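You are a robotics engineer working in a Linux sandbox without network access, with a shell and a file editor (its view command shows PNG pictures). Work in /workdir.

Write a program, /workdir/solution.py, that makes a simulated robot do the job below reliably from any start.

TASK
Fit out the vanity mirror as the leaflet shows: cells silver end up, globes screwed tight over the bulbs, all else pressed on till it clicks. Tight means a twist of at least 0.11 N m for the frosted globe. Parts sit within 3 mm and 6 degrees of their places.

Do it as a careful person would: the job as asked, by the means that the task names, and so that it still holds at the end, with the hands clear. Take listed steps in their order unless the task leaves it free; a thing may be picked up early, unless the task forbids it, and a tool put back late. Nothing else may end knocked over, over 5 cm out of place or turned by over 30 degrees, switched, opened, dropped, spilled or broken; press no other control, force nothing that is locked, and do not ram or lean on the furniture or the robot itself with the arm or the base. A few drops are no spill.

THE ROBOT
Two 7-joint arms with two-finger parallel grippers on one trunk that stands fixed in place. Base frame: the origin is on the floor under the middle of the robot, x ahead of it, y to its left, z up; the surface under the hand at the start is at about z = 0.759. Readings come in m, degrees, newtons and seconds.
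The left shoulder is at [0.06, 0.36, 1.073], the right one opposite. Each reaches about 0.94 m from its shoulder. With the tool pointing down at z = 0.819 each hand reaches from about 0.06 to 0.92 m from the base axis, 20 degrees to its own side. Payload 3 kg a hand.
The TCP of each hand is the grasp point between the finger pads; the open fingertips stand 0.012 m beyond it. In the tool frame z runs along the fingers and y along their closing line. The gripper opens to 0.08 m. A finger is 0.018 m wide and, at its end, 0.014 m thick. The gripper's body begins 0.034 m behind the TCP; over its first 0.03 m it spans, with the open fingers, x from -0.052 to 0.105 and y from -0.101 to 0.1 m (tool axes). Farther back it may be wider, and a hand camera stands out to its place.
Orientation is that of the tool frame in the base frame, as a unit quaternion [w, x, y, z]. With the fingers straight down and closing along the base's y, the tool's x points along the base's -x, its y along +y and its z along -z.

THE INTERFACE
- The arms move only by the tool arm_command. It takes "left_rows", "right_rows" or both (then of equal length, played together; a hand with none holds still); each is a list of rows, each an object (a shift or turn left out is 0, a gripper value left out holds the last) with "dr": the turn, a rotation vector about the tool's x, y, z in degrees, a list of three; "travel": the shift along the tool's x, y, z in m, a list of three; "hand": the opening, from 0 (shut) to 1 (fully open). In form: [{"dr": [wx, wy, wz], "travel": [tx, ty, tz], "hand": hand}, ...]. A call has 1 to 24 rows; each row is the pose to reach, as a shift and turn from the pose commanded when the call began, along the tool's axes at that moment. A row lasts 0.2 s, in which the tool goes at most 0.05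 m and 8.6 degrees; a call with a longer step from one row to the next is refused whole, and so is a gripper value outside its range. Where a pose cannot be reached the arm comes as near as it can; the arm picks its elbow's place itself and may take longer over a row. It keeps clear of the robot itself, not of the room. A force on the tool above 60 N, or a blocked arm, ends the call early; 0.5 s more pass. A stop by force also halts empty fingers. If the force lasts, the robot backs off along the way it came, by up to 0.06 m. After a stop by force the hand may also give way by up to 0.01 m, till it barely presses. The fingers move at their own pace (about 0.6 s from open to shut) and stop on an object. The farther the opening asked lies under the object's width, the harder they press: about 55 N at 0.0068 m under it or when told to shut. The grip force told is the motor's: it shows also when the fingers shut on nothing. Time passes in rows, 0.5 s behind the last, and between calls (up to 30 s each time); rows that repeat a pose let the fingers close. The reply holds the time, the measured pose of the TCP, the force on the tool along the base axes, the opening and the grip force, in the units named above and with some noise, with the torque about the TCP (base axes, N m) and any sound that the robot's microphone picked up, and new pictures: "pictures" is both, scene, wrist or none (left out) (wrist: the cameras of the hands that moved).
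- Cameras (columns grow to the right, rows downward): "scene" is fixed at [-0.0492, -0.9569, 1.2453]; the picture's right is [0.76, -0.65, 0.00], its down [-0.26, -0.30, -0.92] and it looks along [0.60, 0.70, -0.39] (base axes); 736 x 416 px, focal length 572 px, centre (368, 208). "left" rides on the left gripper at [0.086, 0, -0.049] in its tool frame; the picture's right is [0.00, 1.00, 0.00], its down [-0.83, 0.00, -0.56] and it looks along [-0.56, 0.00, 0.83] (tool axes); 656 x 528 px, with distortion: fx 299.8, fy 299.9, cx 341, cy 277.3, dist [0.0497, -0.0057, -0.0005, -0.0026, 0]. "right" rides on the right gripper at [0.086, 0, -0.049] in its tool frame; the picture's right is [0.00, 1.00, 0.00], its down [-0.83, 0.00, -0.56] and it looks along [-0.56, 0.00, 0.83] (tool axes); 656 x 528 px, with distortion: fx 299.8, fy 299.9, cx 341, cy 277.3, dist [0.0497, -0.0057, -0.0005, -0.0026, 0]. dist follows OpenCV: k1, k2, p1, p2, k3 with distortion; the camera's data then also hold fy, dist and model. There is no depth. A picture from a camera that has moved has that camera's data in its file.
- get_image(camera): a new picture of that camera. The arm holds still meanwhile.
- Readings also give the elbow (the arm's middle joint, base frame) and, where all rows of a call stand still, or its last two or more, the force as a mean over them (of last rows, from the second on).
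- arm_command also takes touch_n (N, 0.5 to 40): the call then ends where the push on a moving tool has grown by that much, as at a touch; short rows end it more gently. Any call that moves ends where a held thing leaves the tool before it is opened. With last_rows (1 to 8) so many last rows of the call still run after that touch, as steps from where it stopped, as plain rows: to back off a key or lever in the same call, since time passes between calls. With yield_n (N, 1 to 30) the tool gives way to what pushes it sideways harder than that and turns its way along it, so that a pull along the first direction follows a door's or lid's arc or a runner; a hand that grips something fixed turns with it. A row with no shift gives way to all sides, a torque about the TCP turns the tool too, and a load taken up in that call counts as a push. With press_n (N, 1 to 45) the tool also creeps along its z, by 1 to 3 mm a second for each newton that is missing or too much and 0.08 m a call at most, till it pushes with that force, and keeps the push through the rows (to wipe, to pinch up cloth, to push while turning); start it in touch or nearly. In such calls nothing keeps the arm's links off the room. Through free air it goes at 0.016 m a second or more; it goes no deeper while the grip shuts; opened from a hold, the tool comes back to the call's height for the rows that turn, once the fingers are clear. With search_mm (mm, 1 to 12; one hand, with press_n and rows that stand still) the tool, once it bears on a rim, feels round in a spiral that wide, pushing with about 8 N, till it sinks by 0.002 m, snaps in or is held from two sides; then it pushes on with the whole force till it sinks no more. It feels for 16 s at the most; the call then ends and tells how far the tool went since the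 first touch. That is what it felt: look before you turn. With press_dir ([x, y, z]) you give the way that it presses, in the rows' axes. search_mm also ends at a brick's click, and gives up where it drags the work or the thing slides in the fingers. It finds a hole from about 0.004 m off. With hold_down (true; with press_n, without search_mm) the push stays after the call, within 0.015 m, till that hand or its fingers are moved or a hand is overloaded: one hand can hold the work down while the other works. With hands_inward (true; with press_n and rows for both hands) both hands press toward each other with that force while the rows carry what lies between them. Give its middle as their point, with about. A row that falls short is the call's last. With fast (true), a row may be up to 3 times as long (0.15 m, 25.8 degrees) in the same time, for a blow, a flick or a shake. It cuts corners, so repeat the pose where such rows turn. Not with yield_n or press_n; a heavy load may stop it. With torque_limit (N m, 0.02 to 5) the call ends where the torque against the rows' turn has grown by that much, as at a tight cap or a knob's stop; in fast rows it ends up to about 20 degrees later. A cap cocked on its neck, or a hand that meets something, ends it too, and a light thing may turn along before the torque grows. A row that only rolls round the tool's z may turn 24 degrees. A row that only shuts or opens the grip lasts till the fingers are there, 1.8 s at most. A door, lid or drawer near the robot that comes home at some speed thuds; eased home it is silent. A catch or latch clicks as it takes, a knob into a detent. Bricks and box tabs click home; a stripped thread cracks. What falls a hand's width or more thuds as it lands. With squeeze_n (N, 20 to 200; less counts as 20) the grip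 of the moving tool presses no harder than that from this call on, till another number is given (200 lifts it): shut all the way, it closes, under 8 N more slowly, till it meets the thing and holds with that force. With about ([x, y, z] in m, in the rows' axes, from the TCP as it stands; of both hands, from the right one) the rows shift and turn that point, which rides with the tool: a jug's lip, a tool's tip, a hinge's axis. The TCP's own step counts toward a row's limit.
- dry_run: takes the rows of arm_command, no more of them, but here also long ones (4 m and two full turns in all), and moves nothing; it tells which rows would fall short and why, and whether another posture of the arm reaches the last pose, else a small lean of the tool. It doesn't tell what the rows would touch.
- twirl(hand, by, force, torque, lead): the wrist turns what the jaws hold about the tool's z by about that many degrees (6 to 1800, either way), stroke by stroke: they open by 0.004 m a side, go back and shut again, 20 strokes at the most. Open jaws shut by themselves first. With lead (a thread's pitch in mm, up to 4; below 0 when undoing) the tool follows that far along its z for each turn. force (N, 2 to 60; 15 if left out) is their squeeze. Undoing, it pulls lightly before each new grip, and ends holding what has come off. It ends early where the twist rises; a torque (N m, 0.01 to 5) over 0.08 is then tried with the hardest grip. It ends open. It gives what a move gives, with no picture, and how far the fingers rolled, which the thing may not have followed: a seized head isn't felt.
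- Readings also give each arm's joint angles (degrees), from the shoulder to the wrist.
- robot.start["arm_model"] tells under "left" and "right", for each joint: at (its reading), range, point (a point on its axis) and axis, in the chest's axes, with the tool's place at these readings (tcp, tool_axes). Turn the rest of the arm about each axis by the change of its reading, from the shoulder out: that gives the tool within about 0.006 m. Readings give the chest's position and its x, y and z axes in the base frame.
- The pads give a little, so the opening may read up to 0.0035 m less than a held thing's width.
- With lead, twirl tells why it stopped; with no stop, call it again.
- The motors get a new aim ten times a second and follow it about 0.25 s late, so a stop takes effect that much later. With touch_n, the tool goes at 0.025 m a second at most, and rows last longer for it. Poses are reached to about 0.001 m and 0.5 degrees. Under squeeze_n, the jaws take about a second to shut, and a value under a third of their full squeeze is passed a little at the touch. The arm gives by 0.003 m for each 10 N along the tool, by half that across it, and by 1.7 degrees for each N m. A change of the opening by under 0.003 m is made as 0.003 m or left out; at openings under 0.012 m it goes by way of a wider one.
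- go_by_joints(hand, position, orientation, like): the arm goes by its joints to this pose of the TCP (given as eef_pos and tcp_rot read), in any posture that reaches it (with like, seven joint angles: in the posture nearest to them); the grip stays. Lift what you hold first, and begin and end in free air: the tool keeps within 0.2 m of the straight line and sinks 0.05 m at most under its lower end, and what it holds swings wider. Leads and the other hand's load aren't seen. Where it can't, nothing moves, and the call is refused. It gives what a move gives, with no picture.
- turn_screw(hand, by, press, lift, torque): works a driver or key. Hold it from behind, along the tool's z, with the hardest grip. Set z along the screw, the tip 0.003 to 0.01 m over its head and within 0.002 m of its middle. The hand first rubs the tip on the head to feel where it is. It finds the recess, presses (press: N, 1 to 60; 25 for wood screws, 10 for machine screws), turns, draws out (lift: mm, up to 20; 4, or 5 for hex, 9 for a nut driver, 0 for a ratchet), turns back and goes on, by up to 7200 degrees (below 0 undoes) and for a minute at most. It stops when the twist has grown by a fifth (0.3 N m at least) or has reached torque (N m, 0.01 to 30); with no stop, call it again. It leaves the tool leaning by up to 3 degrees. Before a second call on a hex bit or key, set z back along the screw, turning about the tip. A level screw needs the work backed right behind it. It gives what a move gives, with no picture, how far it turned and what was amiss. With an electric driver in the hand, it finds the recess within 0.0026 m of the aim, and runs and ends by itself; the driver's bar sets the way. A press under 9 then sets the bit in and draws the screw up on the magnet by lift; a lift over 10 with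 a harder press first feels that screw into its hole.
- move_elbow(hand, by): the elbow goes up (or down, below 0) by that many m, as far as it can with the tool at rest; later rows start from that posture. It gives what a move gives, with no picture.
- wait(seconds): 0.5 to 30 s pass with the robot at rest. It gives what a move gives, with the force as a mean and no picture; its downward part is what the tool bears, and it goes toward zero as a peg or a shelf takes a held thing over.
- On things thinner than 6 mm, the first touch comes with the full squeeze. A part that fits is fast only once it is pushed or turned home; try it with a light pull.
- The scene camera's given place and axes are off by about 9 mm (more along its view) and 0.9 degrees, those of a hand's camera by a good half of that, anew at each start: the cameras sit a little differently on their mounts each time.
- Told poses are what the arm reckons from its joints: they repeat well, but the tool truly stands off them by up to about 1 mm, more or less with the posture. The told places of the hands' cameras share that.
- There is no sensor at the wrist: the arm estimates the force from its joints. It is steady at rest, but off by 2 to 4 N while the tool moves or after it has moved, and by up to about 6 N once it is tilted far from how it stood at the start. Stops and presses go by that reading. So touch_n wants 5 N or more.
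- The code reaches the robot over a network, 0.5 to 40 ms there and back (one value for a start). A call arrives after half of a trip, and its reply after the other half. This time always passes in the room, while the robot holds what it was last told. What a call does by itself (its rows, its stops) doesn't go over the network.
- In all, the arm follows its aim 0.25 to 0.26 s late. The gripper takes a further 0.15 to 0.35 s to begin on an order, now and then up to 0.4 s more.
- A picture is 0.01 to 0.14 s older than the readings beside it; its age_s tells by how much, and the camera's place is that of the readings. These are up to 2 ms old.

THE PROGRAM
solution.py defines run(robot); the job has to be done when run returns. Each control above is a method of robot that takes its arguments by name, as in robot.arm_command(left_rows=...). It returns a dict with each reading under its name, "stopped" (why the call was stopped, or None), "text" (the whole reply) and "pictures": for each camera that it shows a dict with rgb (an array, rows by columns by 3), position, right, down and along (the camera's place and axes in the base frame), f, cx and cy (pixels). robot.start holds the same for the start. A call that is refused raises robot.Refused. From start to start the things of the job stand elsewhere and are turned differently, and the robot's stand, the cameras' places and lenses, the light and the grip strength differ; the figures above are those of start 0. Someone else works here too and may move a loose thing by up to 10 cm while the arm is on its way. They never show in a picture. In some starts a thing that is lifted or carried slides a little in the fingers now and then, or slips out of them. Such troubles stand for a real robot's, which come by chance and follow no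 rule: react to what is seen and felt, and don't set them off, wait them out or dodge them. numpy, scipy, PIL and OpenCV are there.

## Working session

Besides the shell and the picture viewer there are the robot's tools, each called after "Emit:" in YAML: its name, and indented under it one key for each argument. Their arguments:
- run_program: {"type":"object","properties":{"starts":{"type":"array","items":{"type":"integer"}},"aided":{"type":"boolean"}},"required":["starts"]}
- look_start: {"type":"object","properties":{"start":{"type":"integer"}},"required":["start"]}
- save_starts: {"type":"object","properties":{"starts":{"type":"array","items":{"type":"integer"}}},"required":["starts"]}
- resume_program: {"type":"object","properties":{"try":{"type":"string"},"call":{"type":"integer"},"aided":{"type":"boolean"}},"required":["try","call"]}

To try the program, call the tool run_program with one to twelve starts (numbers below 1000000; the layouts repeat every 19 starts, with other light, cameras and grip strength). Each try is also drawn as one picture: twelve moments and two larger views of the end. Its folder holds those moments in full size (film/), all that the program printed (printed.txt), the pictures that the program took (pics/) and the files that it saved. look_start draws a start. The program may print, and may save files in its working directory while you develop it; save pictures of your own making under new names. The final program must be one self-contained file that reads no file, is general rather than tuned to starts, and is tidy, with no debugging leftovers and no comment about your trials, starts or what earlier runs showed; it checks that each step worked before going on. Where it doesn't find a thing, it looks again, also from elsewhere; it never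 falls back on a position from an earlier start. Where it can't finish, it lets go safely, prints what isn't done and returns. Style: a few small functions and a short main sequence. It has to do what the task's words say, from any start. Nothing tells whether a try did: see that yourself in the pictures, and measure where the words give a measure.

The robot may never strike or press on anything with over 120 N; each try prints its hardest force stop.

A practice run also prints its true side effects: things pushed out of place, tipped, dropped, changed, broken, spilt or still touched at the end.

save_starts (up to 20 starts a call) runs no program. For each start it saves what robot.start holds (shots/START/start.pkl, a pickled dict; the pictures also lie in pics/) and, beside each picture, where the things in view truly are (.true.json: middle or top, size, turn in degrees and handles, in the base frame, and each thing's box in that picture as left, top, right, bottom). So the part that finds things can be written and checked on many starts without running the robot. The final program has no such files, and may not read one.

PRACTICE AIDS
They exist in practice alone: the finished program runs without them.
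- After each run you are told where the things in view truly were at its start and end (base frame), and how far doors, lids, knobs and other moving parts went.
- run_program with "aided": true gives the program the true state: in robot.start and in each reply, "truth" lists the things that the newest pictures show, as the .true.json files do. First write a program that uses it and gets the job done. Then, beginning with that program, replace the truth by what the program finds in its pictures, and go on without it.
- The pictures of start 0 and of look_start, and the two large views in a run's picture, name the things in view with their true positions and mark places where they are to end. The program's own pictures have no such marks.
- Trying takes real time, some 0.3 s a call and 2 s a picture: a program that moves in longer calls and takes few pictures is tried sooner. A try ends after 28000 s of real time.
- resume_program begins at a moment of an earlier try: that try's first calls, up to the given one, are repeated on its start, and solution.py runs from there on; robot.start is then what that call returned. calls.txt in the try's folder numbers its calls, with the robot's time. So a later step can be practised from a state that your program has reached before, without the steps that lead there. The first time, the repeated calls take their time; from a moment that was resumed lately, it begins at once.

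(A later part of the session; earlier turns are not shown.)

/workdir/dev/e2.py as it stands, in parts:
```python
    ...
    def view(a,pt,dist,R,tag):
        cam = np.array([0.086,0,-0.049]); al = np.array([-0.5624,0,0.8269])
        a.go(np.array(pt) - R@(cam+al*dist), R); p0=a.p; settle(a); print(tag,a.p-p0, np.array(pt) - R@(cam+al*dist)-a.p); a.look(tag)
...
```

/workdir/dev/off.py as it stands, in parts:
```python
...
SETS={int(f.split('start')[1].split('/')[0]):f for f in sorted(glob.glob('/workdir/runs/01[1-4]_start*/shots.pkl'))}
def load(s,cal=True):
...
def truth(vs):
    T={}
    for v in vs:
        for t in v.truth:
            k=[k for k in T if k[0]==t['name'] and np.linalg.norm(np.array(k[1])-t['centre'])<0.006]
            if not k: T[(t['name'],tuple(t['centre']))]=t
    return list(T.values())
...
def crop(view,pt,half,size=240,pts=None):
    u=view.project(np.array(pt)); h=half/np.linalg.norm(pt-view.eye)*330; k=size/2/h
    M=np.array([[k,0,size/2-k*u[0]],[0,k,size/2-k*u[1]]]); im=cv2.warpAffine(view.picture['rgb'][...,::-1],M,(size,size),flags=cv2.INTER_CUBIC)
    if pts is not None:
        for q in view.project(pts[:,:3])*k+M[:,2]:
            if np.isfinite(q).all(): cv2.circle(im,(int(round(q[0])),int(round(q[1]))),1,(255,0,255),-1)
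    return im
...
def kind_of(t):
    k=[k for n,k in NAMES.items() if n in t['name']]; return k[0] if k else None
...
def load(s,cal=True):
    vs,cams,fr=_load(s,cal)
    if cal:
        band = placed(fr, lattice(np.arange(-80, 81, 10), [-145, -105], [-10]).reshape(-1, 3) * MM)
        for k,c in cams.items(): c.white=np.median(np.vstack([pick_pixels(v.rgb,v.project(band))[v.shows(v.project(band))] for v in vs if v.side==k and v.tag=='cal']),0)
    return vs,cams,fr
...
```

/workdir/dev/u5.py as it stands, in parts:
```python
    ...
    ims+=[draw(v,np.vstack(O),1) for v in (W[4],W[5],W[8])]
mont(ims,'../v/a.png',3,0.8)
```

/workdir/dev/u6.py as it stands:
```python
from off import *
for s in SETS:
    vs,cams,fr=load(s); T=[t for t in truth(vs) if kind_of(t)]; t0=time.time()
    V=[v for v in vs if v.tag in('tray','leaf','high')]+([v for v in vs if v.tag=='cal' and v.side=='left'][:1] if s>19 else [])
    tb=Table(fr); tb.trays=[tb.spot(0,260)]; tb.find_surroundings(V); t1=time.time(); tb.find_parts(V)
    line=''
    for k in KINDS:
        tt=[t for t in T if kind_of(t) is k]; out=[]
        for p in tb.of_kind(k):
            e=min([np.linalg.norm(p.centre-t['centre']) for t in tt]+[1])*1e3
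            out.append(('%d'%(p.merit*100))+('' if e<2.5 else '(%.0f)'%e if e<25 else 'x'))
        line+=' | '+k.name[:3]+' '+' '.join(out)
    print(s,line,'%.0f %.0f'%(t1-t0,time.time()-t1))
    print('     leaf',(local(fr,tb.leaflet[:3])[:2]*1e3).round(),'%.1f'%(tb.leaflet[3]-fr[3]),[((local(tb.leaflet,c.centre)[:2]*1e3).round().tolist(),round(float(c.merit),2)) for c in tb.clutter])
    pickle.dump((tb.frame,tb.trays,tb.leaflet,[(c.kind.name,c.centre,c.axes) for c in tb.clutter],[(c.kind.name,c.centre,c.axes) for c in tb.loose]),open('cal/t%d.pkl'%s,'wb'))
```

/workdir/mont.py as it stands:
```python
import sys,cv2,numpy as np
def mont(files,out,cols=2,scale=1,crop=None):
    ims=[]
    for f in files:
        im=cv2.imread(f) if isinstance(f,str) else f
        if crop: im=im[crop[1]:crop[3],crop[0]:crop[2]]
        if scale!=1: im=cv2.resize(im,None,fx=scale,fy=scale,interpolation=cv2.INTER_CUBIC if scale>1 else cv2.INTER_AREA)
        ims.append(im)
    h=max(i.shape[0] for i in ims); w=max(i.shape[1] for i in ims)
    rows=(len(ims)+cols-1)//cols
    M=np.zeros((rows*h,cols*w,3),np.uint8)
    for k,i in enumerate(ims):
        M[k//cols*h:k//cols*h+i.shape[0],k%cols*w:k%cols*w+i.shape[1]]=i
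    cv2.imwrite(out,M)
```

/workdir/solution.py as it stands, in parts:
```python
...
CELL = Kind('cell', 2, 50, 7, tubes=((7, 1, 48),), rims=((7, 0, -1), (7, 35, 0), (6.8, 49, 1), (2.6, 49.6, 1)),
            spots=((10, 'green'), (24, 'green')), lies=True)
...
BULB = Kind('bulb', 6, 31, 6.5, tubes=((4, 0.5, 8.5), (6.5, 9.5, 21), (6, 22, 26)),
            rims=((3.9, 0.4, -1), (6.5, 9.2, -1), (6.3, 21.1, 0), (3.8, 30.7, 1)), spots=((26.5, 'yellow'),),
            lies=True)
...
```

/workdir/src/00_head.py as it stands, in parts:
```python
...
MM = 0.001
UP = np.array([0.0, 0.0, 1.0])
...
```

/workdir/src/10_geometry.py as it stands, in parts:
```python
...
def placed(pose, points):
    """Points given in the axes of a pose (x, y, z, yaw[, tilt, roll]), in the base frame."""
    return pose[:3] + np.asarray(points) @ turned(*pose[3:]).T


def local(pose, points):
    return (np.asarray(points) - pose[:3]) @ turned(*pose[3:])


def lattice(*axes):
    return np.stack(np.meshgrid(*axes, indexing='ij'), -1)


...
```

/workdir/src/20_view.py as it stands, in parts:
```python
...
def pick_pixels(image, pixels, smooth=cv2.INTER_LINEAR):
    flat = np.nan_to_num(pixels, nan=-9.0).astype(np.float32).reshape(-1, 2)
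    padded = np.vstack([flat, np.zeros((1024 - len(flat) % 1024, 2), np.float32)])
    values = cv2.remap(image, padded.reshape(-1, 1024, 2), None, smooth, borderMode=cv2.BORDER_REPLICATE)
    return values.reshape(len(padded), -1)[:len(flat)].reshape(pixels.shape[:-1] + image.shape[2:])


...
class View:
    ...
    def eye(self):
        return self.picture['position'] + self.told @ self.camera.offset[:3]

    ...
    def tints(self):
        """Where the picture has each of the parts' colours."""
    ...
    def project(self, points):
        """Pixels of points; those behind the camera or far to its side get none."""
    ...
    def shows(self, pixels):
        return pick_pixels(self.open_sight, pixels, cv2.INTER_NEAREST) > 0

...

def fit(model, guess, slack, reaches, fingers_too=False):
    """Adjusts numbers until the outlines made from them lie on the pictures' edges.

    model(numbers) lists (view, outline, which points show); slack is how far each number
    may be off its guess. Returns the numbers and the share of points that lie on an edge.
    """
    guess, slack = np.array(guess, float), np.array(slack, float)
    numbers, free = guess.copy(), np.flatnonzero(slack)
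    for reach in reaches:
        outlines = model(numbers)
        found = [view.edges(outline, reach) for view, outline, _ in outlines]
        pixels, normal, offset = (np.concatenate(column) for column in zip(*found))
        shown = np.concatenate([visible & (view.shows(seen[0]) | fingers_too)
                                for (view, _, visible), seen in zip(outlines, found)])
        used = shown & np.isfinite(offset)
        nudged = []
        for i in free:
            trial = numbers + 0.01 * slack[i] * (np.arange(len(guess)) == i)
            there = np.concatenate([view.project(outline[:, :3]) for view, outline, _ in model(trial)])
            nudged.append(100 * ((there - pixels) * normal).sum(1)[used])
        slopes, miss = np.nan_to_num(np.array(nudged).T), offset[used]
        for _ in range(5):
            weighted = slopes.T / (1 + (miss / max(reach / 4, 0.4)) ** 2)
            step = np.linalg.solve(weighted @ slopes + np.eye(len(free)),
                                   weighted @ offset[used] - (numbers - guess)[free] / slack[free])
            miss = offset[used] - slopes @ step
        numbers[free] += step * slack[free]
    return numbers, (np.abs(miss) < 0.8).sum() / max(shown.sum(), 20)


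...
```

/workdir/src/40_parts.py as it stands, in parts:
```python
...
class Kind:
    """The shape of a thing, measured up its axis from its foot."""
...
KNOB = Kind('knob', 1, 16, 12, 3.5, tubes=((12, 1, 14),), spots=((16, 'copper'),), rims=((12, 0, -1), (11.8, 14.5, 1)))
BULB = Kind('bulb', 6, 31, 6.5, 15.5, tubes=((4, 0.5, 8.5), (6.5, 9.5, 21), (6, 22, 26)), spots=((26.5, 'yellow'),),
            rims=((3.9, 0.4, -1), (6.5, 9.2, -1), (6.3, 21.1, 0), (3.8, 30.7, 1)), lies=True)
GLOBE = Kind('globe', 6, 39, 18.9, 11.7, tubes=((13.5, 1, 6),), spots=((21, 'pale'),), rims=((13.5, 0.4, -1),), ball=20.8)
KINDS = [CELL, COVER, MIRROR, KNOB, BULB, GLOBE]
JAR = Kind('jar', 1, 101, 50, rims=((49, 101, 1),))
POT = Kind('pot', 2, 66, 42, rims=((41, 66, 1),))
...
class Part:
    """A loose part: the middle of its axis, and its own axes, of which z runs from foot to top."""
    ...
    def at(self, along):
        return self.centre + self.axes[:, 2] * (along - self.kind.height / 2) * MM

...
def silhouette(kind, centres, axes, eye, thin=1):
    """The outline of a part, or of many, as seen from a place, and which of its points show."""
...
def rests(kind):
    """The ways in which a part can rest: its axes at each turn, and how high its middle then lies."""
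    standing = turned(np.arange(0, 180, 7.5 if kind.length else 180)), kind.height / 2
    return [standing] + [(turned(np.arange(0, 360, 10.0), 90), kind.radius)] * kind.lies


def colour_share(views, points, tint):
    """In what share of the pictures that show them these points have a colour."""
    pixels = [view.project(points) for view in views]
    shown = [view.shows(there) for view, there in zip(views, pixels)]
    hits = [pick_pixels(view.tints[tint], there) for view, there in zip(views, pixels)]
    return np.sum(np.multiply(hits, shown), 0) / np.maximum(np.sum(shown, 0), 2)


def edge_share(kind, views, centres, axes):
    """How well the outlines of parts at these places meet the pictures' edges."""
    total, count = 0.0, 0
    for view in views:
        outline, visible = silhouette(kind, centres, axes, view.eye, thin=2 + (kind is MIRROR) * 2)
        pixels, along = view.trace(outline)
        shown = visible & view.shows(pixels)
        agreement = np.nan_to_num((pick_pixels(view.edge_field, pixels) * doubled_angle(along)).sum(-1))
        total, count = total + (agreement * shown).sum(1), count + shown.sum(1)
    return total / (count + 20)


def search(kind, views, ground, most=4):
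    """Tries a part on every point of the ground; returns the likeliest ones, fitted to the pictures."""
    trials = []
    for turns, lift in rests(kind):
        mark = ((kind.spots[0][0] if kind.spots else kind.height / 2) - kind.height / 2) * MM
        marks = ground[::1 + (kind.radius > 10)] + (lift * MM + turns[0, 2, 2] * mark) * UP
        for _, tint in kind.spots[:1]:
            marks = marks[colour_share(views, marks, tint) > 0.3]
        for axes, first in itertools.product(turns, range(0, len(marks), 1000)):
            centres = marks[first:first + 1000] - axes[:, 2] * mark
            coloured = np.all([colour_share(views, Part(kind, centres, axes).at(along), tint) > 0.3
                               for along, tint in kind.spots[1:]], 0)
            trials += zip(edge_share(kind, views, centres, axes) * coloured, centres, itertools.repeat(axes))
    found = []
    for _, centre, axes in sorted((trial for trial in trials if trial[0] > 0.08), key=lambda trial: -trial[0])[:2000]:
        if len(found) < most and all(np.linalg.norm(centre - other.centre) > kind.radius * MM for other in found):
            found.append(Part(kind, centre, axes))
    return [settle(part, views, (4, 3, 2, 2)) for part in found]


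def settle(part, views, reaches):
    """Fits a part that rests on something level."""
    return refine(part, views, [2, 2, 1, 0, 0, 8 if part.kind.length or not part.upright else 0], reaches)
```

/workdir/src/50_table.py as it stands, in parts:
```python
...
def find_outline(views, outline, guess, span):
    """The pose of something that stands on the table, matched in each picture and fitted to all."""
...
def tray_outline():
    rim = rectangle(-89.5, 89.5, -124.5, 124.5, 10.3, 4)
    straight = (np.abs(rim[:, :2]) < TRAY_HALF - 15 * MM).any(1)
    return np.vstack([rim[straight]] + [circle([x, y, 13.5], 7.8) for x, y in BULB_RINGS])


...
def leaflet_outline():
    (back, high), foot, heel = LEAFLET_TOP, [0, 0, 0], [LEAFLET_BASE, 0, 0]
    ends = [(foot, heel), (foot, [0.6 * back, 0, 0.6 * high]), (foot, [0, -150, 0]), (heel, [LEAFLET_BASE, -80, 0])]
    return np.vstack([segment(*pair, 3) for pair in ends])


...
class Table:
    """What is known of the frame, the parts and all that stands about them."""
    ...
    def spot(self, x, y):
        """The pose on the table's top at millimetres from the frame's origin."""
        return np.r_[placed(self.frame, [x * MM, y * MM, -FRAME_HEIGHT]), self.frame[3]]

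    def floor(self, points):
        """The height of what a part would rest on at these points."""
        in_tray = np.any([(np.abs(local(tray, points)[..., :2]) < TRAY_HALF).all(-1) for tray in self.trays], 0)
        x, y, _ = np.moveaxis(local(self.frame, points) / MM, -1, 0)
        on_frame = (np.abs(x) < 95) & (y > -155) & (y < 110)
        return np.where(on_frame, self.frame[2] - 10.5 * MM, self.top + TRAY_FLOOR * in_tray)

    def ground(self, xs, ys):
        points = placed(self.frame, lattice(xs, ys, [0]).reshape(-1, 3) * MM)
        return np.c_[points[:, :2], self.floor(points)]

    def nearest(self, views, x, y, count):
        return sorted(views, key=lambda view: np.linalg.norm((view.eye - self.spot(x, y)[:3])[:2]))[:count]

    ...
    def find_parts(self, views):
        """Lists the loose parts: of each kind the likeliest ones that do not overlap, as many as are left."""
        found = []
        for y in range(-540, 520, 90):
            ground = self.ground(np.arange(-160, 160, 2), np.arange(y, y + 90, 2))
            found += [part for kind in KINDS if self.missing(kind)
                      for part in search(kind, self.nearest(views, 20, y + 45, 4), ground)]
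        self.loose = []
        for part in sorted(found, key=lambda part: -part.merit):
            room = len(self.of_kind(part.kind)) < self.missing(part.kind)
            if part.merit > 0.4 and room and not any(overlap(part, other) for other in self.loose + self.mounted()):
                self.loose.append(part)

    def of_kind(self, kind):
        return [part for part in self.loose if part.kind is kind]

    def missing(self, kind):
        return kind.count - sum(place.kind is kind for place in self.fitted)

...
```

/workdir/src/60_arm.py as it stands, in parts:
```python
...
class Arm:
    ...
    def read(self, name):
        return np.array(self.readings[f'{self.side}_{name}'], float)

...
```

```bash
cd /workdir; python3 - <<'E'
p='src/40_parts.py'; s=open(p).read()
a=s.index("def search(kind"); b=s.index("def settle")
s=s[:a]+'''def trials(kind, views, ground):
    """Scores a part on every point of the ground where its colours show, in every way it can rest."""
    for turns, lift in rests(kind):
        mark = (kind.spots[0][0] - kind.height / 2) * MM if kind.spots else 0.0
        marks = ground[::1 + (kind.radius > 12)] + (lift * MM + turns[0, 2, 2] * mark) * UP
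        for _, tint in kind.spots[:1]:
            marks = marks[colour_share(views, marks, tint) > 0.3]
        for axes in turns[:len(turns) * bool(len(marks))]:
            centres = marks - axes[:, 2] * mark
            coloured = np.all([colour_share(views, Part(kind, centres, axes).at(along), tint) > 0.3
                               for along, tint in kind.spots[1:]], 0)
            scores = edge_share(kind, views, centres, axes) * coloured
            yield from (Part(kind, centres[i], axes, scores[i]) for i in np.flatnonzero(scores > 0.08))


def search(kind, views, strips, most):
    """The likeliest places of a part on some strips of ground, fitted to the nearest pictures."""
    scored = [part for ground in strips for part in trials(kind, nearest(views, ground.mean(0)), ground)]
    found = []
    for part in sorted(scored, key=lambda part: -part.merit)[:4000]:
        if len(found) < most and all(np.linalg.norm(part.centre - other.centre) > kind.radius * MM for other in found):
            found.append(part)
    return [settle(part, nearest(views, part.centre), (4, 3, 2, 2)) for part in found]


'''+s[b:]
open(p,'w').write(s)
p='src/20_view.py'; s=open(p).read()
s=s.replace('''def fit(model''','''def nearest(views, point, count=4):
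    return sorted(views, key=lambda view: np.linalg.norm(view.eye[:2] - point[:2]))[:count]


def fit(model''')
open(p,'w').write(s)
p='src/50_table.py'; s=open(p).read()
a=s.index("    def ground(self"); b=s.index("        self.loose = []\n        for part in sorted(found")
s=s[:a]+'''    def strips(self, xs, ys):
        """Points on the ground at millimetres from the frame's origin, in strips from right to left."""
        points = placed(self.frame, lattice(xs, ys, [0])[:, :, 0] * MM)
        points[..., 2] = self.floor(points)
        return [points[:, first:first + 45].reshape(-1, 3) for first in range(0, len(ys), 45)]

    def find_surroundings(self, views):
        self.trays = [find_outline(nearest(views, guess), tray_outline(), guess, 80 * MM)
                      for guess in (self.spot(10, 260), self.spot(10, -350))]
        guess = self.spot(-100, -505)
        self.leaflet = find_outline(nearest(views, guess), leaflet_outline(), guess, 70 * MM)
        behind = self.strips(np.arange(140, 260, 2), np.arange(-480, -60, 2))
        self.clutter = [thing for kind in (JAR, POT) for thing in search(kind, views, behind, kind.count)]

    def find_parts(self, views):
        """Lists the loose parts: of each kind the likeliest ones that do not overlap, as many as are left."""
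        strips = self.strips(np.arange(-160, 160, 2), np.arange(-540, 540, 2))
        found = [part for kind in KINDS if self.missing(kind) for part in search(kind, views, strips, 3 * kind.count + 3)]
'''+s[b:]
open(p,'w').write(s)
E
cd dev; sed -i 's/tb.trays=\[tb.spot(0,260)\]; //' u6.py; python3 u6.py
```

```text
20  | cel 78 66 | cov 82 | mag 73x | kno 90 | bul 87 80 75 74 70 68x | glo 99 95 93 92 92 87 2 11
     leaf [-114. -514.] 0.9 [([311.0, 362.0], 0.74), ([317.0, 202.0], 0.94), ([314.0, 102.0], 0.8)]
24  | cel 71 65 | cov 74 | mag 66x | kno 60 | bul 77 77 74 68 63 60 | glo 96 95 91 89 87 78 2 11
     leaf [-117. -515.] -0.3 [([315.0, 372.0], 0.82), ([324.0, 112.0], 0.67), ([324.0, 212.0], 0.81)]
19  | cel 76 75 | cov 83 | mag 71x | kno 75 | bul 87 84 76 74 69 59 | glo 100 95 94 93 92 87 2 10
     leaf [ -96. -496.] -0.2 [([290.0, 366.0], 0.74), ([299.0, 206.0], 0.81), ([300.0, 107.0], 0.75)]
21  | cel 84 63 | cov 83 | mag 65x | kno 81 | bul 83 79 78 77 67 60 | glo 99 96 94 92 87 87 2 11
     leaf [ -91. -520.] 1.9 [([311.0, 368.0], 0.79), ([318.0, 108.0], 0.73), ([319.0, 207.0], 0.78)]
22  | cel 71 68 | cov 80 | mag 72 | kno 65 | bul 79 79 71 69 69 66x | glo 100 94 93 88 87 73 2 12
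     leaf [ -74. -515.] -0.7 [([289.0, 368.0], 0.85), ([299.0, 109.0], 0.75), ([299.0, 208.0], 0.88)]
25  | cel 66 57 | cov 79 | mag 69x | kno 91x | bul 78 75 75 74 73 47x | glo 99 94 93 91 89 81 2 10
     leaf [ -77. -501.] 0.4 [([289.0, 368.0], 0.81), ([300.0, 208.0], 0.76), ([300.0, 108.0], 0.76)]
28  | cel 68 66 | cov 82 | mag 66x | kno 78x | bul 83 76 75 74 61 56x | glo 96 95 89 88 86 86 2 9
     leaf [ -98. -491.] 0.1 [([296.0, 364.0], 0.73), ([304.0, 204.0], 0.79), ([303.0, 105.0], 0.89)]
29  | cel 83 68 | cov 79 | mag 72x | kno 72x | bul 90 81 77 76 75 73 | glo 98 98 96 93 92 85 2 13
     leaf [ -82. -521.] 3.3 [([305.0, 370.0], 0.86), ([311.0, 210.0], 0.86), ([308.0, 110.0], 0.85)]
31  | cel 60 59 | cov 86 | mag 66 | kno 81 | bul 81 78 76 72 72 65 | glo 100 94 92 91 89 78 2 10
     leaf [ -82. -492.] 0.5 [([301.0, 372.0], 0.76), ([308.0, 112.0], 0.9), ([309.0, 212.0], 0.84)]
34  | cel 65 64 | cov 81 | mag 63 | kno 61 | bul 85 81 70 69 66 65 | glo 98 95 94 91 89 85 2 10
     leaf [ -91. -498.] -0.3 [([286.0, 369.0], 0.84), ([296.0, 208.0], 0.77), ([295.0, 108.0], 0.72)]
36  | cel 59 54 | cov 78 | mag 77 | kno 86 | bul 91 83 81 78 64 59 | glo 100 96 89 87 82 71 2 13
     leaf [-101. -506.] -1.4 [([308.0, 370.0], 0.71), ([316.0, 210.0], 0.86), ([314.0, 110.0], 0.9)]
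37  | cel 68 56 | cov 79 | mag 69 | kno 73 | bul 85 80 75 74 73 72 | glo 95 92 90 90 90 83 2 11
     leaf [ -87. -502.] 0.1 [([289.0, 369.0], 0.8), ([301.0, 109.0], 0.81), ([299.0, 209.0], 0.78)]
0  | cel 69 68 | cov 78 | mag 55x | kno 76 | bul 81 78 74 74x 66 66 | glo 98 97 89 88 87 80 2 10
     leaf [ -95. -497.] -0.4 [([287.0, 367.0], 0.67), ([297.0, 108.0], 0.67), ([297.0, 207.0], 0.9)]
1  | cel 74 58 | cov 76 | mag 65 | kno 71 | bul 81 79 79 78 74 63 | glo 97 95 95 90 88 82 2 13
     leaf [-117. -513.] 0.5 [([310.0, 363.0], 0.55), ([316.0, 204.0], 0.62), ([315.0, 105.0], 0.75)]
```

```bash
cd /workdir/dev; cat >> off.py <<'E'
def table(s):
    f,tr,lf,cl,lo=pickle.load(open('/workdir/dev/cal/t%d.pkl'%s,'rb')); K={k.name:k for k in KINDS+[JAR,POT]}
    tb=Table(f); tb.trays,tb.leaflet=tr,lf; tb.clutter=[Part(K[n],c,a) for n,c,a in cl]; tb.loose=[Part(K[n],c,a) for n,c,a in lo]; return tb
E
cat > u8.py <<'E'
from off import *
ims=[]
for s in SETS:
    vs,cams,fr=load(s); tb=table(s); V=[v for v in vs if v.tag in('tray','leaf','high')]
    for p in tb.of_kind(BULB):
        v=nearest([v for v in V if v.shows(v.project(p.centre))],p.centre)[0]; o,vis=silhouette(BULB,p.centre,p.axes,v.eye)
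        im=crop(v,p.centre,0.035,150,o[vis][::2]); cv2.putText(im,str(s),(2,14),0,0.5,(0,0,255)); ims.append(im)
mont(ims,'../v/a.png',12)
E
python3 u8.py
```

```text
Traceback (most recent call last):
  File "/workdir/dev/u8.py", line 6, in <module>
    v=nearest([v for v in V if v.shows(v.project(p.centre))],p.centre)[0]; o,vis=silhouette(BULB,p.centre,p.axes,v.eye)
      ~~~~~~~~~~~~~~~~~~~~~~~~~~~~~~~~~~~~~~~~~~~~~~~~~~~~~~~~~~~~~~~~^^^
IndexError: list index out of range
```

View /workdir/v/a.png

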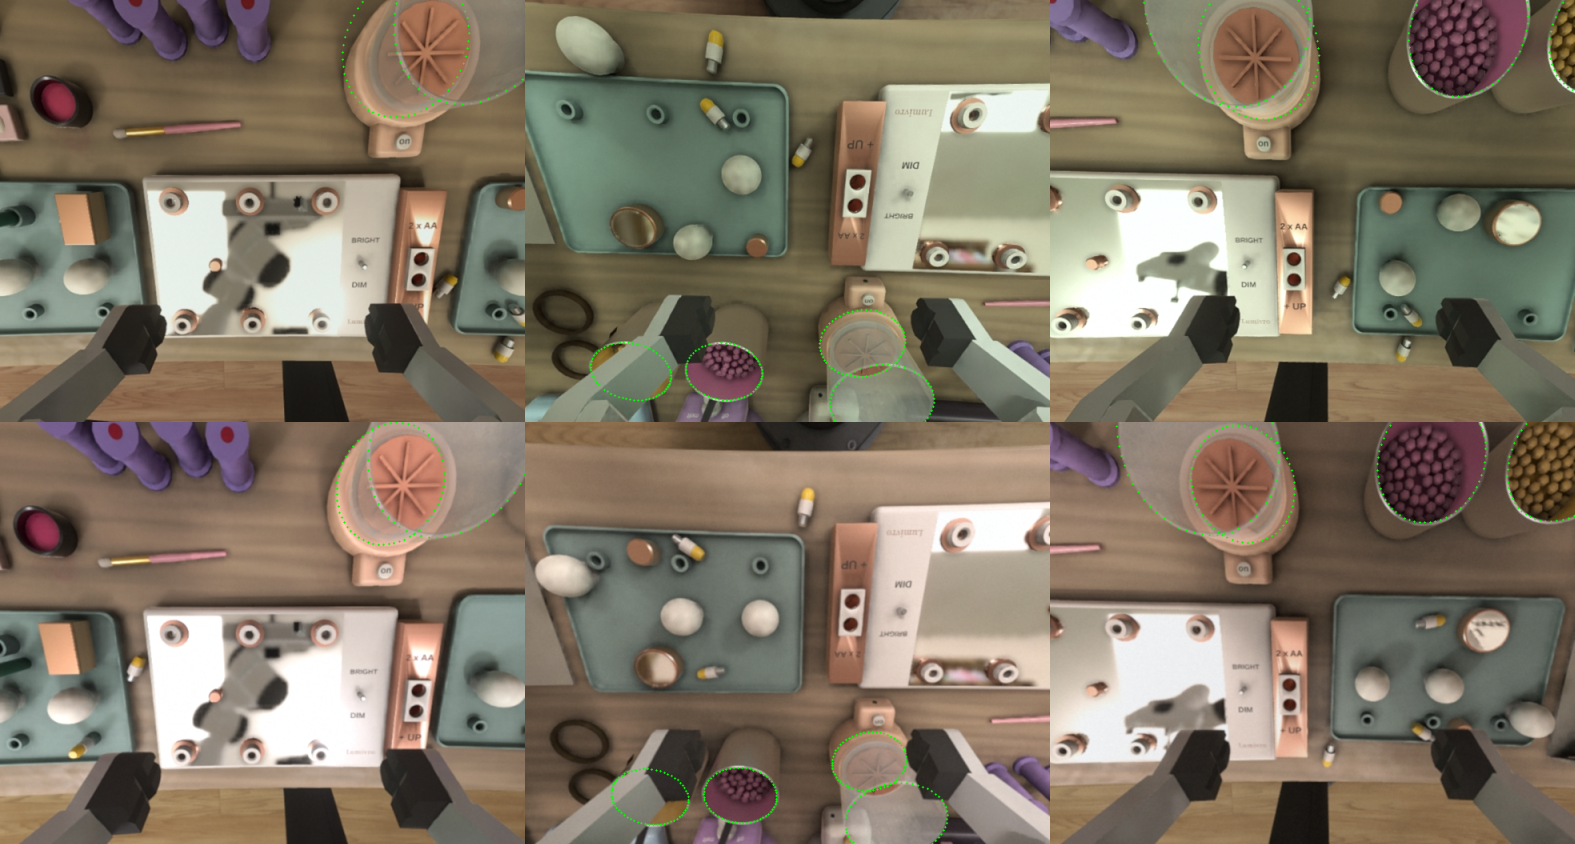

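```bash
cd /workdir/dev; sed -i "s/V=\[v for v in vs if v.tag in('tray','leaf','high')\]/V=[v for v in vs if v.tag in('tray','leaf','high')]+[vs[1]]/" u8.py; python3 u8.py
```

```text
Traceback (most recent call last):
  File "/workdir/dev/u8.py", line 6, in <module>
    v=nearest([v for v in V if v.shows(v.project(p.centre))],p.centre)[0]; o,vis=silhouette(BULB,p.centre,p.axes,v.eye)
      ~~~~~~~~~~~~~~~~~~~~~~~~~~~~~~~~~~~~~~~~~~~~~~~~~~~~~~~~~~~~~~~~^^^
IndexError: list index out of range
```

View /workdir/v/a.png

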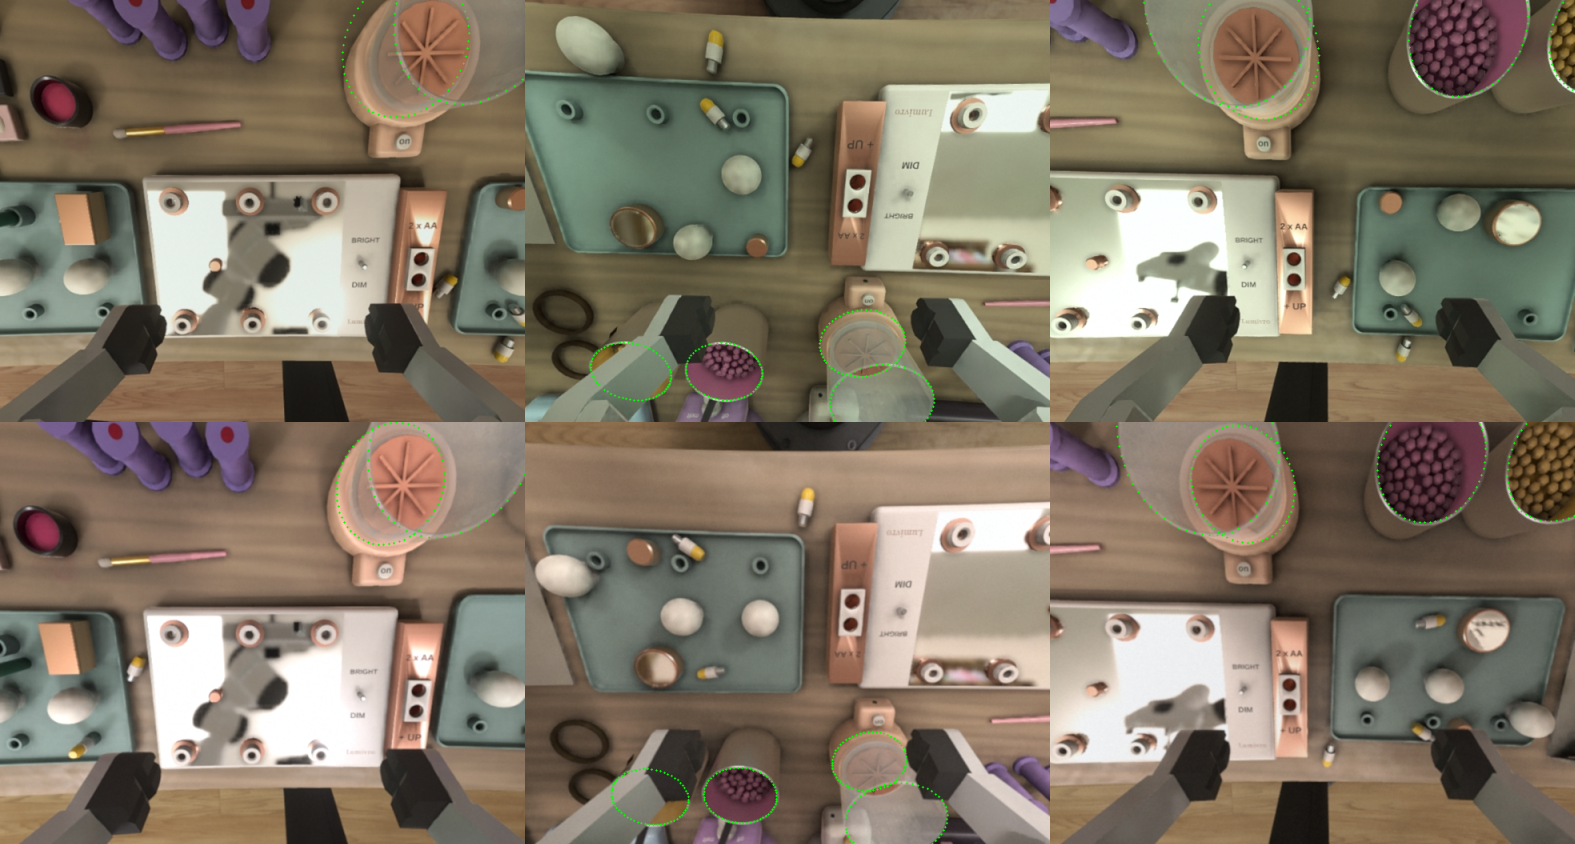

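```bash
cd /workdir/dev; cat > u8.py <<'E'
from off import *
ims=[]
for s in SETS:
    vs,cams,fr=load(s); tb=table(s); V=[v for v in vs if v.tag in('tray','leaf','high')]+[vs[1]]; T=[t for t in truth(vs) if kind_of(t) is BULB]
    for p in tb.of_kind(BULB):
        if min(np.linalg.norm(p.centre-t['centre']) for t in T)>0.003: print(s,(local(fr,p.centre)*1e3).round(),len(T))
        v=nearest([v for v in V if v.shows(v.project(p.centre))] or V,p.centre)[0]; o,vis=silhouette(BULB,p.centre,p.axes,v.eye)
        im=crop(v,p.centre,0.035,130,o[vis][::2]); cv2.putText(im,str(s),(2,14),0,0.5,(0,0,255)); ims.append(im)
mont(ims,'../v/a.png',12)
E
python3 u8.py
```

```text
20 [132. 538. -26.] 6
22 [155. 538. -26.] 7
25 [151. 120. -27.] 6
28 [148. 126. -27.] 6
0 [-153.  538.  -26.] 6
```

```bash
cd /workdir; python3 - <<'E'
p='src/40_parts.py'; s=open(p).read()
a=s.index("def colour_share"); b=s.index("def edge_share")
s=s[:a]+'''def coloured(views, points, tint):
    """Whether points have a colour in two pictures at least."""
    pixels = [view.project(points) for view in views]
    return sum(pick_pixels(view.tints[tint], there) * view.shows(there) for view, there in zip(views, pixels)) > 1.3


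'''+s[b:]
s=s.replace("marks = marks[colour_share(views, marks, tint) > 0.3]","marks = marks[coloured(views, marks, tint)]")
s=s.replace('''            coloured = np.all([colour_share(views, Part(kind, centres, axes).at(along), tint) > 0.3
                               for along, tint in kind.spots[1:]], 0)
            scores = edge_share(kind, views, centres, axes) * coloured
''','''            others = [coloured(views, Part(kind, centres, axes).at(along), tint) for along, tint in kind.spots[1:]]
            scores = edge_share(kind, views, centres, axes) * np.all(others, 0)
''')
s=s.replace('''BULB = Kind('bulb', 6, 31, 6.5, 15.5, tubes=((4, 0.5, 8.5), (6.5, 9.5, 21), (6, 22, 26)), spots=((26.5, 'yellow'),),
            rims=((3.9, 0.4, -1), (6.5, 9.2, -1), (6.3, 21.1, 0), (3.8, 30.7, 1)), lies=True)''','''BULB = Kind('bulb', 6, 31, 6.5, 15.5, tubes=((4, 0.5, 8.5), (6.5, 9.5, 21), (6, 22, 26)), lies=True,
            spots=((26.5, 'yellow'), (13, 'pale')), rims=((3.9, 0.4, -1), (6.5, 9.2, -1), (6.3, 21.1, 0), (3.8, 30.7, 1)))''')
open(p,'w').write(s)
p='src/50_table.py'; s=open(p).read()
s=s.replace("self.strips(np.arange(-160, 160, 2), np.arange(-540, 540, 2))","self.strips(np.arange(-150, 160, 2), np.arange(-540, 500, 2))")
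open(p,'w').write(s)
E
cd dev; python3 u6.py | grep -v leaf; python3 u8.py
```

```text
20  | cel 78 66 | cov 83 | mag 73x | kno 90 | bul 87 80 75 74 70 47(5) | glo 99 95 92 92 91 88 2 8
24  | cel 71 61 | cov 74 | mag 67x | kno 60 | bul 77 77 74 68 63 60 | glo 96 95 92 89 88 79 2 8
19  | cel 77 | cov 83 | mag 72x | kno 75 | bul 87 84 76 74 69 52 | glo 100 95 94 94 91 88 2 7
21  | cel 84 45(3) | cov 83 | mag 63x | kno 81 | bul 83 79 78 76 63 60 | glo 99 96 94 92 88 87 2 8
22  | cel 71 70 | cov 81 | mag 72 | kno 65 | bul 79 79 71 69 69 54(6) | glo 100 94 92 87 86 73 2 8
25  | cel 66 59 | cov 80 | mag 69x | kno 91x | bul 78 75 75 74 73 41 | glo 99 95 93 91 88 81 2 8
28  | cel 63 | cov 81 | mag 66x | kno 78x | bul 83 76 75 74 61 55 | glo 95 93 90 87 86 86 2 7
29  | cel 83 68 | cov 79 | mag 72x | kno 72x | bul 90 81 77 76 75 75 | glo 98 98 96 92 92 86 2 10
31  | cel 57 | cov 86 | mag 65 | kno 81 | bul 81 78 76 72 72 65 | glo 100 94 93 90 89 79 2 8
34  | cel 64 56 | cov 80 | mag 62 | kno 61 | bul 85 81 70 69 66 65 | glo 98 95 94 91 90 85 3 9
36  | cel 59 54 | cov 78 | mag 77 | kno 86 | bul 91 83 81 78 64 59 | glo 100 96 88 86 82 72 3 10
37  | cel 66 56 | cov 79 | mag 70 | kno 73 | bul 85 80 75 74 73 72 | glo 95 92 90 90 90 83 2 9
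0  | cel 69 68 | cov 78 | mag 53x | kno 76 | bul 81 78 74 66 66 59 | glo 98 97 88 88 88 82 2 8
1  | cel 74 58 | cov 76 | mag 66 | kno 71 | bul 81 79 79 78 74 51 | glo 97 95 95 90 89 81 2 9
20 [-66. 332. -12.] 6
22 [ 121. -485.  -22.] 7
```

```bash
cd /workdir/dev; cat > u9.py <<'E'
from off import *
for s in SETS:
    vs,cams,fr=load(s); V=[v for v in vs if v.tag=='tray' and v.side=='left']; out=''
    for t in truth(vs):
        if kind_of(t) is CELL:
            p=Part(CELL,np.array(t['centre']),np.eye(3))
            for v in nearest(V,p.centre,3):
                c=pick_pixels(v.rgb,v.project(p.at(20)))/v.camera.white+.01; out+=' (%.2f %.2f %.2f)'%(c[1],c[0]/c[1],c[2]/c[1])
            out+=' |'
    print(s,out)
E
python3 u9.py
```

```text
20  (0.74 0.80 0.96) (0.47 0.53 0.77) (0.48 0.46 0.72) | (0.80 0.84 0.95) (0.44 0.55 0.78) (0.48 0.43 0.72) |
24  (0.70 0.82 0.96) (0.68 0.82 0.96) (0.39 0.49 0.79) | (0.68 0.92 0.96) (0.44 0.57 0.84) (0.39 0.51 0.80) |
19  (0.65 0.91 0.98) (0.48 0.83 0.89) (0.31 0.57 0.88) | (0.67 0.94 0.97) (0.38 0.53 0.91) (0.32 0.46 0.89) |
21  (0.61 0.90 0.99) (0.30 0.58 0.88) (0.35 0.50 0.86) | (0.58 0.84 0.98) (0.35 0.58 0.89) (0.36 0.49 0.86) |
22  (0.58 0.73 0.93) (0.31 0.52 0.83) (0.34 0.49 0.82) | (0.56 0.74 0.94) (0.36 0.44 0.78) (0.40 0.45 0.80) |
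25  (0.77 0.85 0.96) (0.36 0.62 0.84) (0.31 0.55 0.79) | (0.67 0.85 0.97) (0.65 0.76 0.92) (0.34 0.52 0.78) |
28  (0.71 0.84 0.99) (0.71 0.82 0.97) (0.38 0.56 0.84) | (0.70 0.88 0.98) (0.42 0.60 0.88) (0.34 0.52 0.83) |
29  (0.68 0.99 0.96) (0.26 0.59 0.85) (0.40 0.51 0.83) | (0.66 0.99 0.96) (0.68 0.78 0.95) (0.44 0.49 0.82) |
31  (0.66 0.83 0.98) (0.64 0.81 0.97) (0.37 0.54 0.84) | (0.63 0.84 0.99) (0.52 0.72 0.93) (0.39 0.52 0.83) |
34  (0.74 0.82 0.98) (0.53 0.70 0.90) (0.40 0.45 0.79) | (0.70 0.83 0.96) (0.51 0.62 0.86) (0.38 0.44 0.80) |
36  (0.46 0.61 0.91) (0.34 0.49 0.88) (0.31 0.49 0.86) | (0.38 0.55 0.89) (0.39 0.47 0.86) (0.35 0.45 0.84) |
37  (0.65 0.83 1.00) (0.37 0.65 0.88) (0.35 0.55 0.88) | (0.65 0.87 0.98) (0.45 0.67 0.92) (0.36 0.53 0.89) |
0  (1.19 0.97 1.02) (0.26 0.58 0.80) (0.28 0.51 0.78) | (0.44 0.67 0.87) (0.55 0.83 0.95) (0.44 0.73 0.90) |
1  (0.77 0.98 1.00) (0.53 0.68 0.89) (0.20 0.56 0.80) | (0.50 0.82 0.95) (0.52 0.76 0.94) (0.39 0.58 0.85) |
```

```bash
cd /workdir; python3 - <<'E'
p='src/40_parts.py'; s=open(p).read()
s=s.replace("have a colour in two pictures at least","have a colour in any of the pictures").replace("zip(views, pixels)) > 1.3","zip(views, pixels)) > 0.7")
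s=s.replace("return [settle(part, nearest(views, part.centre), (4, 3, 2, 2)) for part in found]","return [settle(part, nearest(views, part.centre), (4, 3, 2, 2)) for part in found\n            if sum(view.shows(view.project(part.centre)) for view in nearest(views, part.centre)) > 1]")
open(p,'w').write(s)
E
cd dev; python3 u6.py | grep -v leaf; python3 u8.py
```

```text
20  | cel 78 66 | cov 83 | mag 73x | kno 90 | bul 87 80 75 74 70 48x | glo 99 95 92 92 92 88 3 12
24  | cel 71 65 | cov 74 | mag 67x | kno 60 | bul 77 77 74 68 63 60 | glo 96 95 92 89 88 79 3 13
19  | cel 76 75 | cov 83 | mag 72x | kno 75 | bul 87 84 76 74 69 59 | glo 100 95 94 94 91 88 3 12
21  | cel 84 63 | cov 83 | mag 63x | kno 81 | bul 83 79 78 76 63 60 | glo 99 96 94 92 88 87 3 13
22  | cel 71 68 | cov 81 | mag 72 | kno 65 | bul 79 79 71 69 69 49 | glo 100 94 92 87 86 73 2 14
25  | cel 66 57 | cov 80 | mag 69x | kno 91x | bul 78 75 75 74 73 53 | glo 99 95 93 91 88 81 2 11
28  | cel 68 66 | cov 81 | mag 66x | kno 78x | bul 83 76 75 74 61 55 | glo 95 93 90 87 86 86 2 10
29  | cel 83 68 | cov 79 | mag 72x | kno 72x | bul 90 81 77 76 75 75 | glo 98 98 96 92 92 86 2 13
31  | cel 60 59 | cov 86 | mag 65 | kno 81 | bul 81 78 76 72 72 65 | glo 100 94 93 90 89 79 2 11
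34  | cel 65 64 | cov 80 | mag 62 | kno 61 | bul 85 81 70 69 66 65 | glo 98 95 94 91 90 85 2 11
36  | cel 59 54 | cov 78 | mag 77 | kno 86 | bul 91 83 81 78 64 59 | glo 100 96 88 86 82 72 2 15
37  | cel 68 56 | cov 79 | mag 70 | kno 73 | bul 85 80 75 74 73 72 | glo 95 92 90 90 90 83 2 12
0  | cel 68 67 | cov 78 | mag 53x | kno 76 | bul 81 78 74 66 66 60 | glo 98 97 88 88 88 82 2 11
1  | cel 74 56 | cov 76 | mag 66 | kno 71 | bul 81 79 79 78 74 48 | glo 97 95 95 90 89 81 2 13
20 [ 68. -73.  -3.] 6
```

```bash
cd /workdir
cd dev; cat > u10.py <<'E'
from off import *
for s in (20,1,0):
    vs,cams,fr=load(s); tb=table(s); V=[v for v in vs if v.tag in('tray',)]
    t=[t for t in truth(vs) if kind_of(t) is BULB and t['tilt']<45][0]; c=local(fr,t['centre'])*1e3
    st=tb.strips(np.arange(c[0]-30,c[0]+30,2),np.arange(c[1]-30,c[1]+30,2))
    tr=sorted(trials(BULB,nearest(V,st[0].mean(0)),st[0]),key=lambda p:-p.merit)
    print(s,[(p.upright,round(float(p.merit),2),round(np.linalg.norm(p.centre-t['centre'])*1e3)) for p in tr[:3]+[p for p in tr if p.upright][:2]])
    print([(bool(p.upright),round(float(p.merit),2),round(np.linalg.norm(p.centre-t['centre'])*1e3)) for p in search(BULB,V,st,5)])
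    p=settle(Part(BULB,np.array(t['centre']),np.eye(3)),nearest(V,np.array(t['centre'])),(4,3,2,2)); print(p.merit,[round(float(settle(p,[v],(2,)).merit),2) for v in nearest(V,p.centre)])
E
python3 u10.py
```

```text
20 [(np.True_, 0.25, 5), (np.True_, 0.19, 5), (np.True_, 0.16, 6), (np.True_, 0.25, 5), (np.True_, 0.19, 5)]
[(True, 0.47, 5), (False, 0.37, 9), (False, 0.55, 11)]
0.6622516556291391 [0.52, 0.71, 0.75, 0.0]
1 [(np.True_, 0.21, 3), (np.False_, 0.15, 9), (np.False_, 0.15, 9), (np.True_, 0.21, 3), (np.True_, 0.12, 3)]
[(True, 0.62, 1), (False, 0.48, 9), (False, 0.32, 11)]
0.6099290780141844 [0.45, 0.7, 0.63, 0.0]
0 [(np.True_, 0.19, 2), (np.False_, 0.14, 9), (np.False_, 0.13, 10), (np.True_, 0.19, 2), (np.True_, 0.13, 3)]
[(True, 0.59, 1), (False, 0.4, 11), (False, 0.36, 10)]
0.6 [0.45, 0.74, 0.6, 0.5]
```

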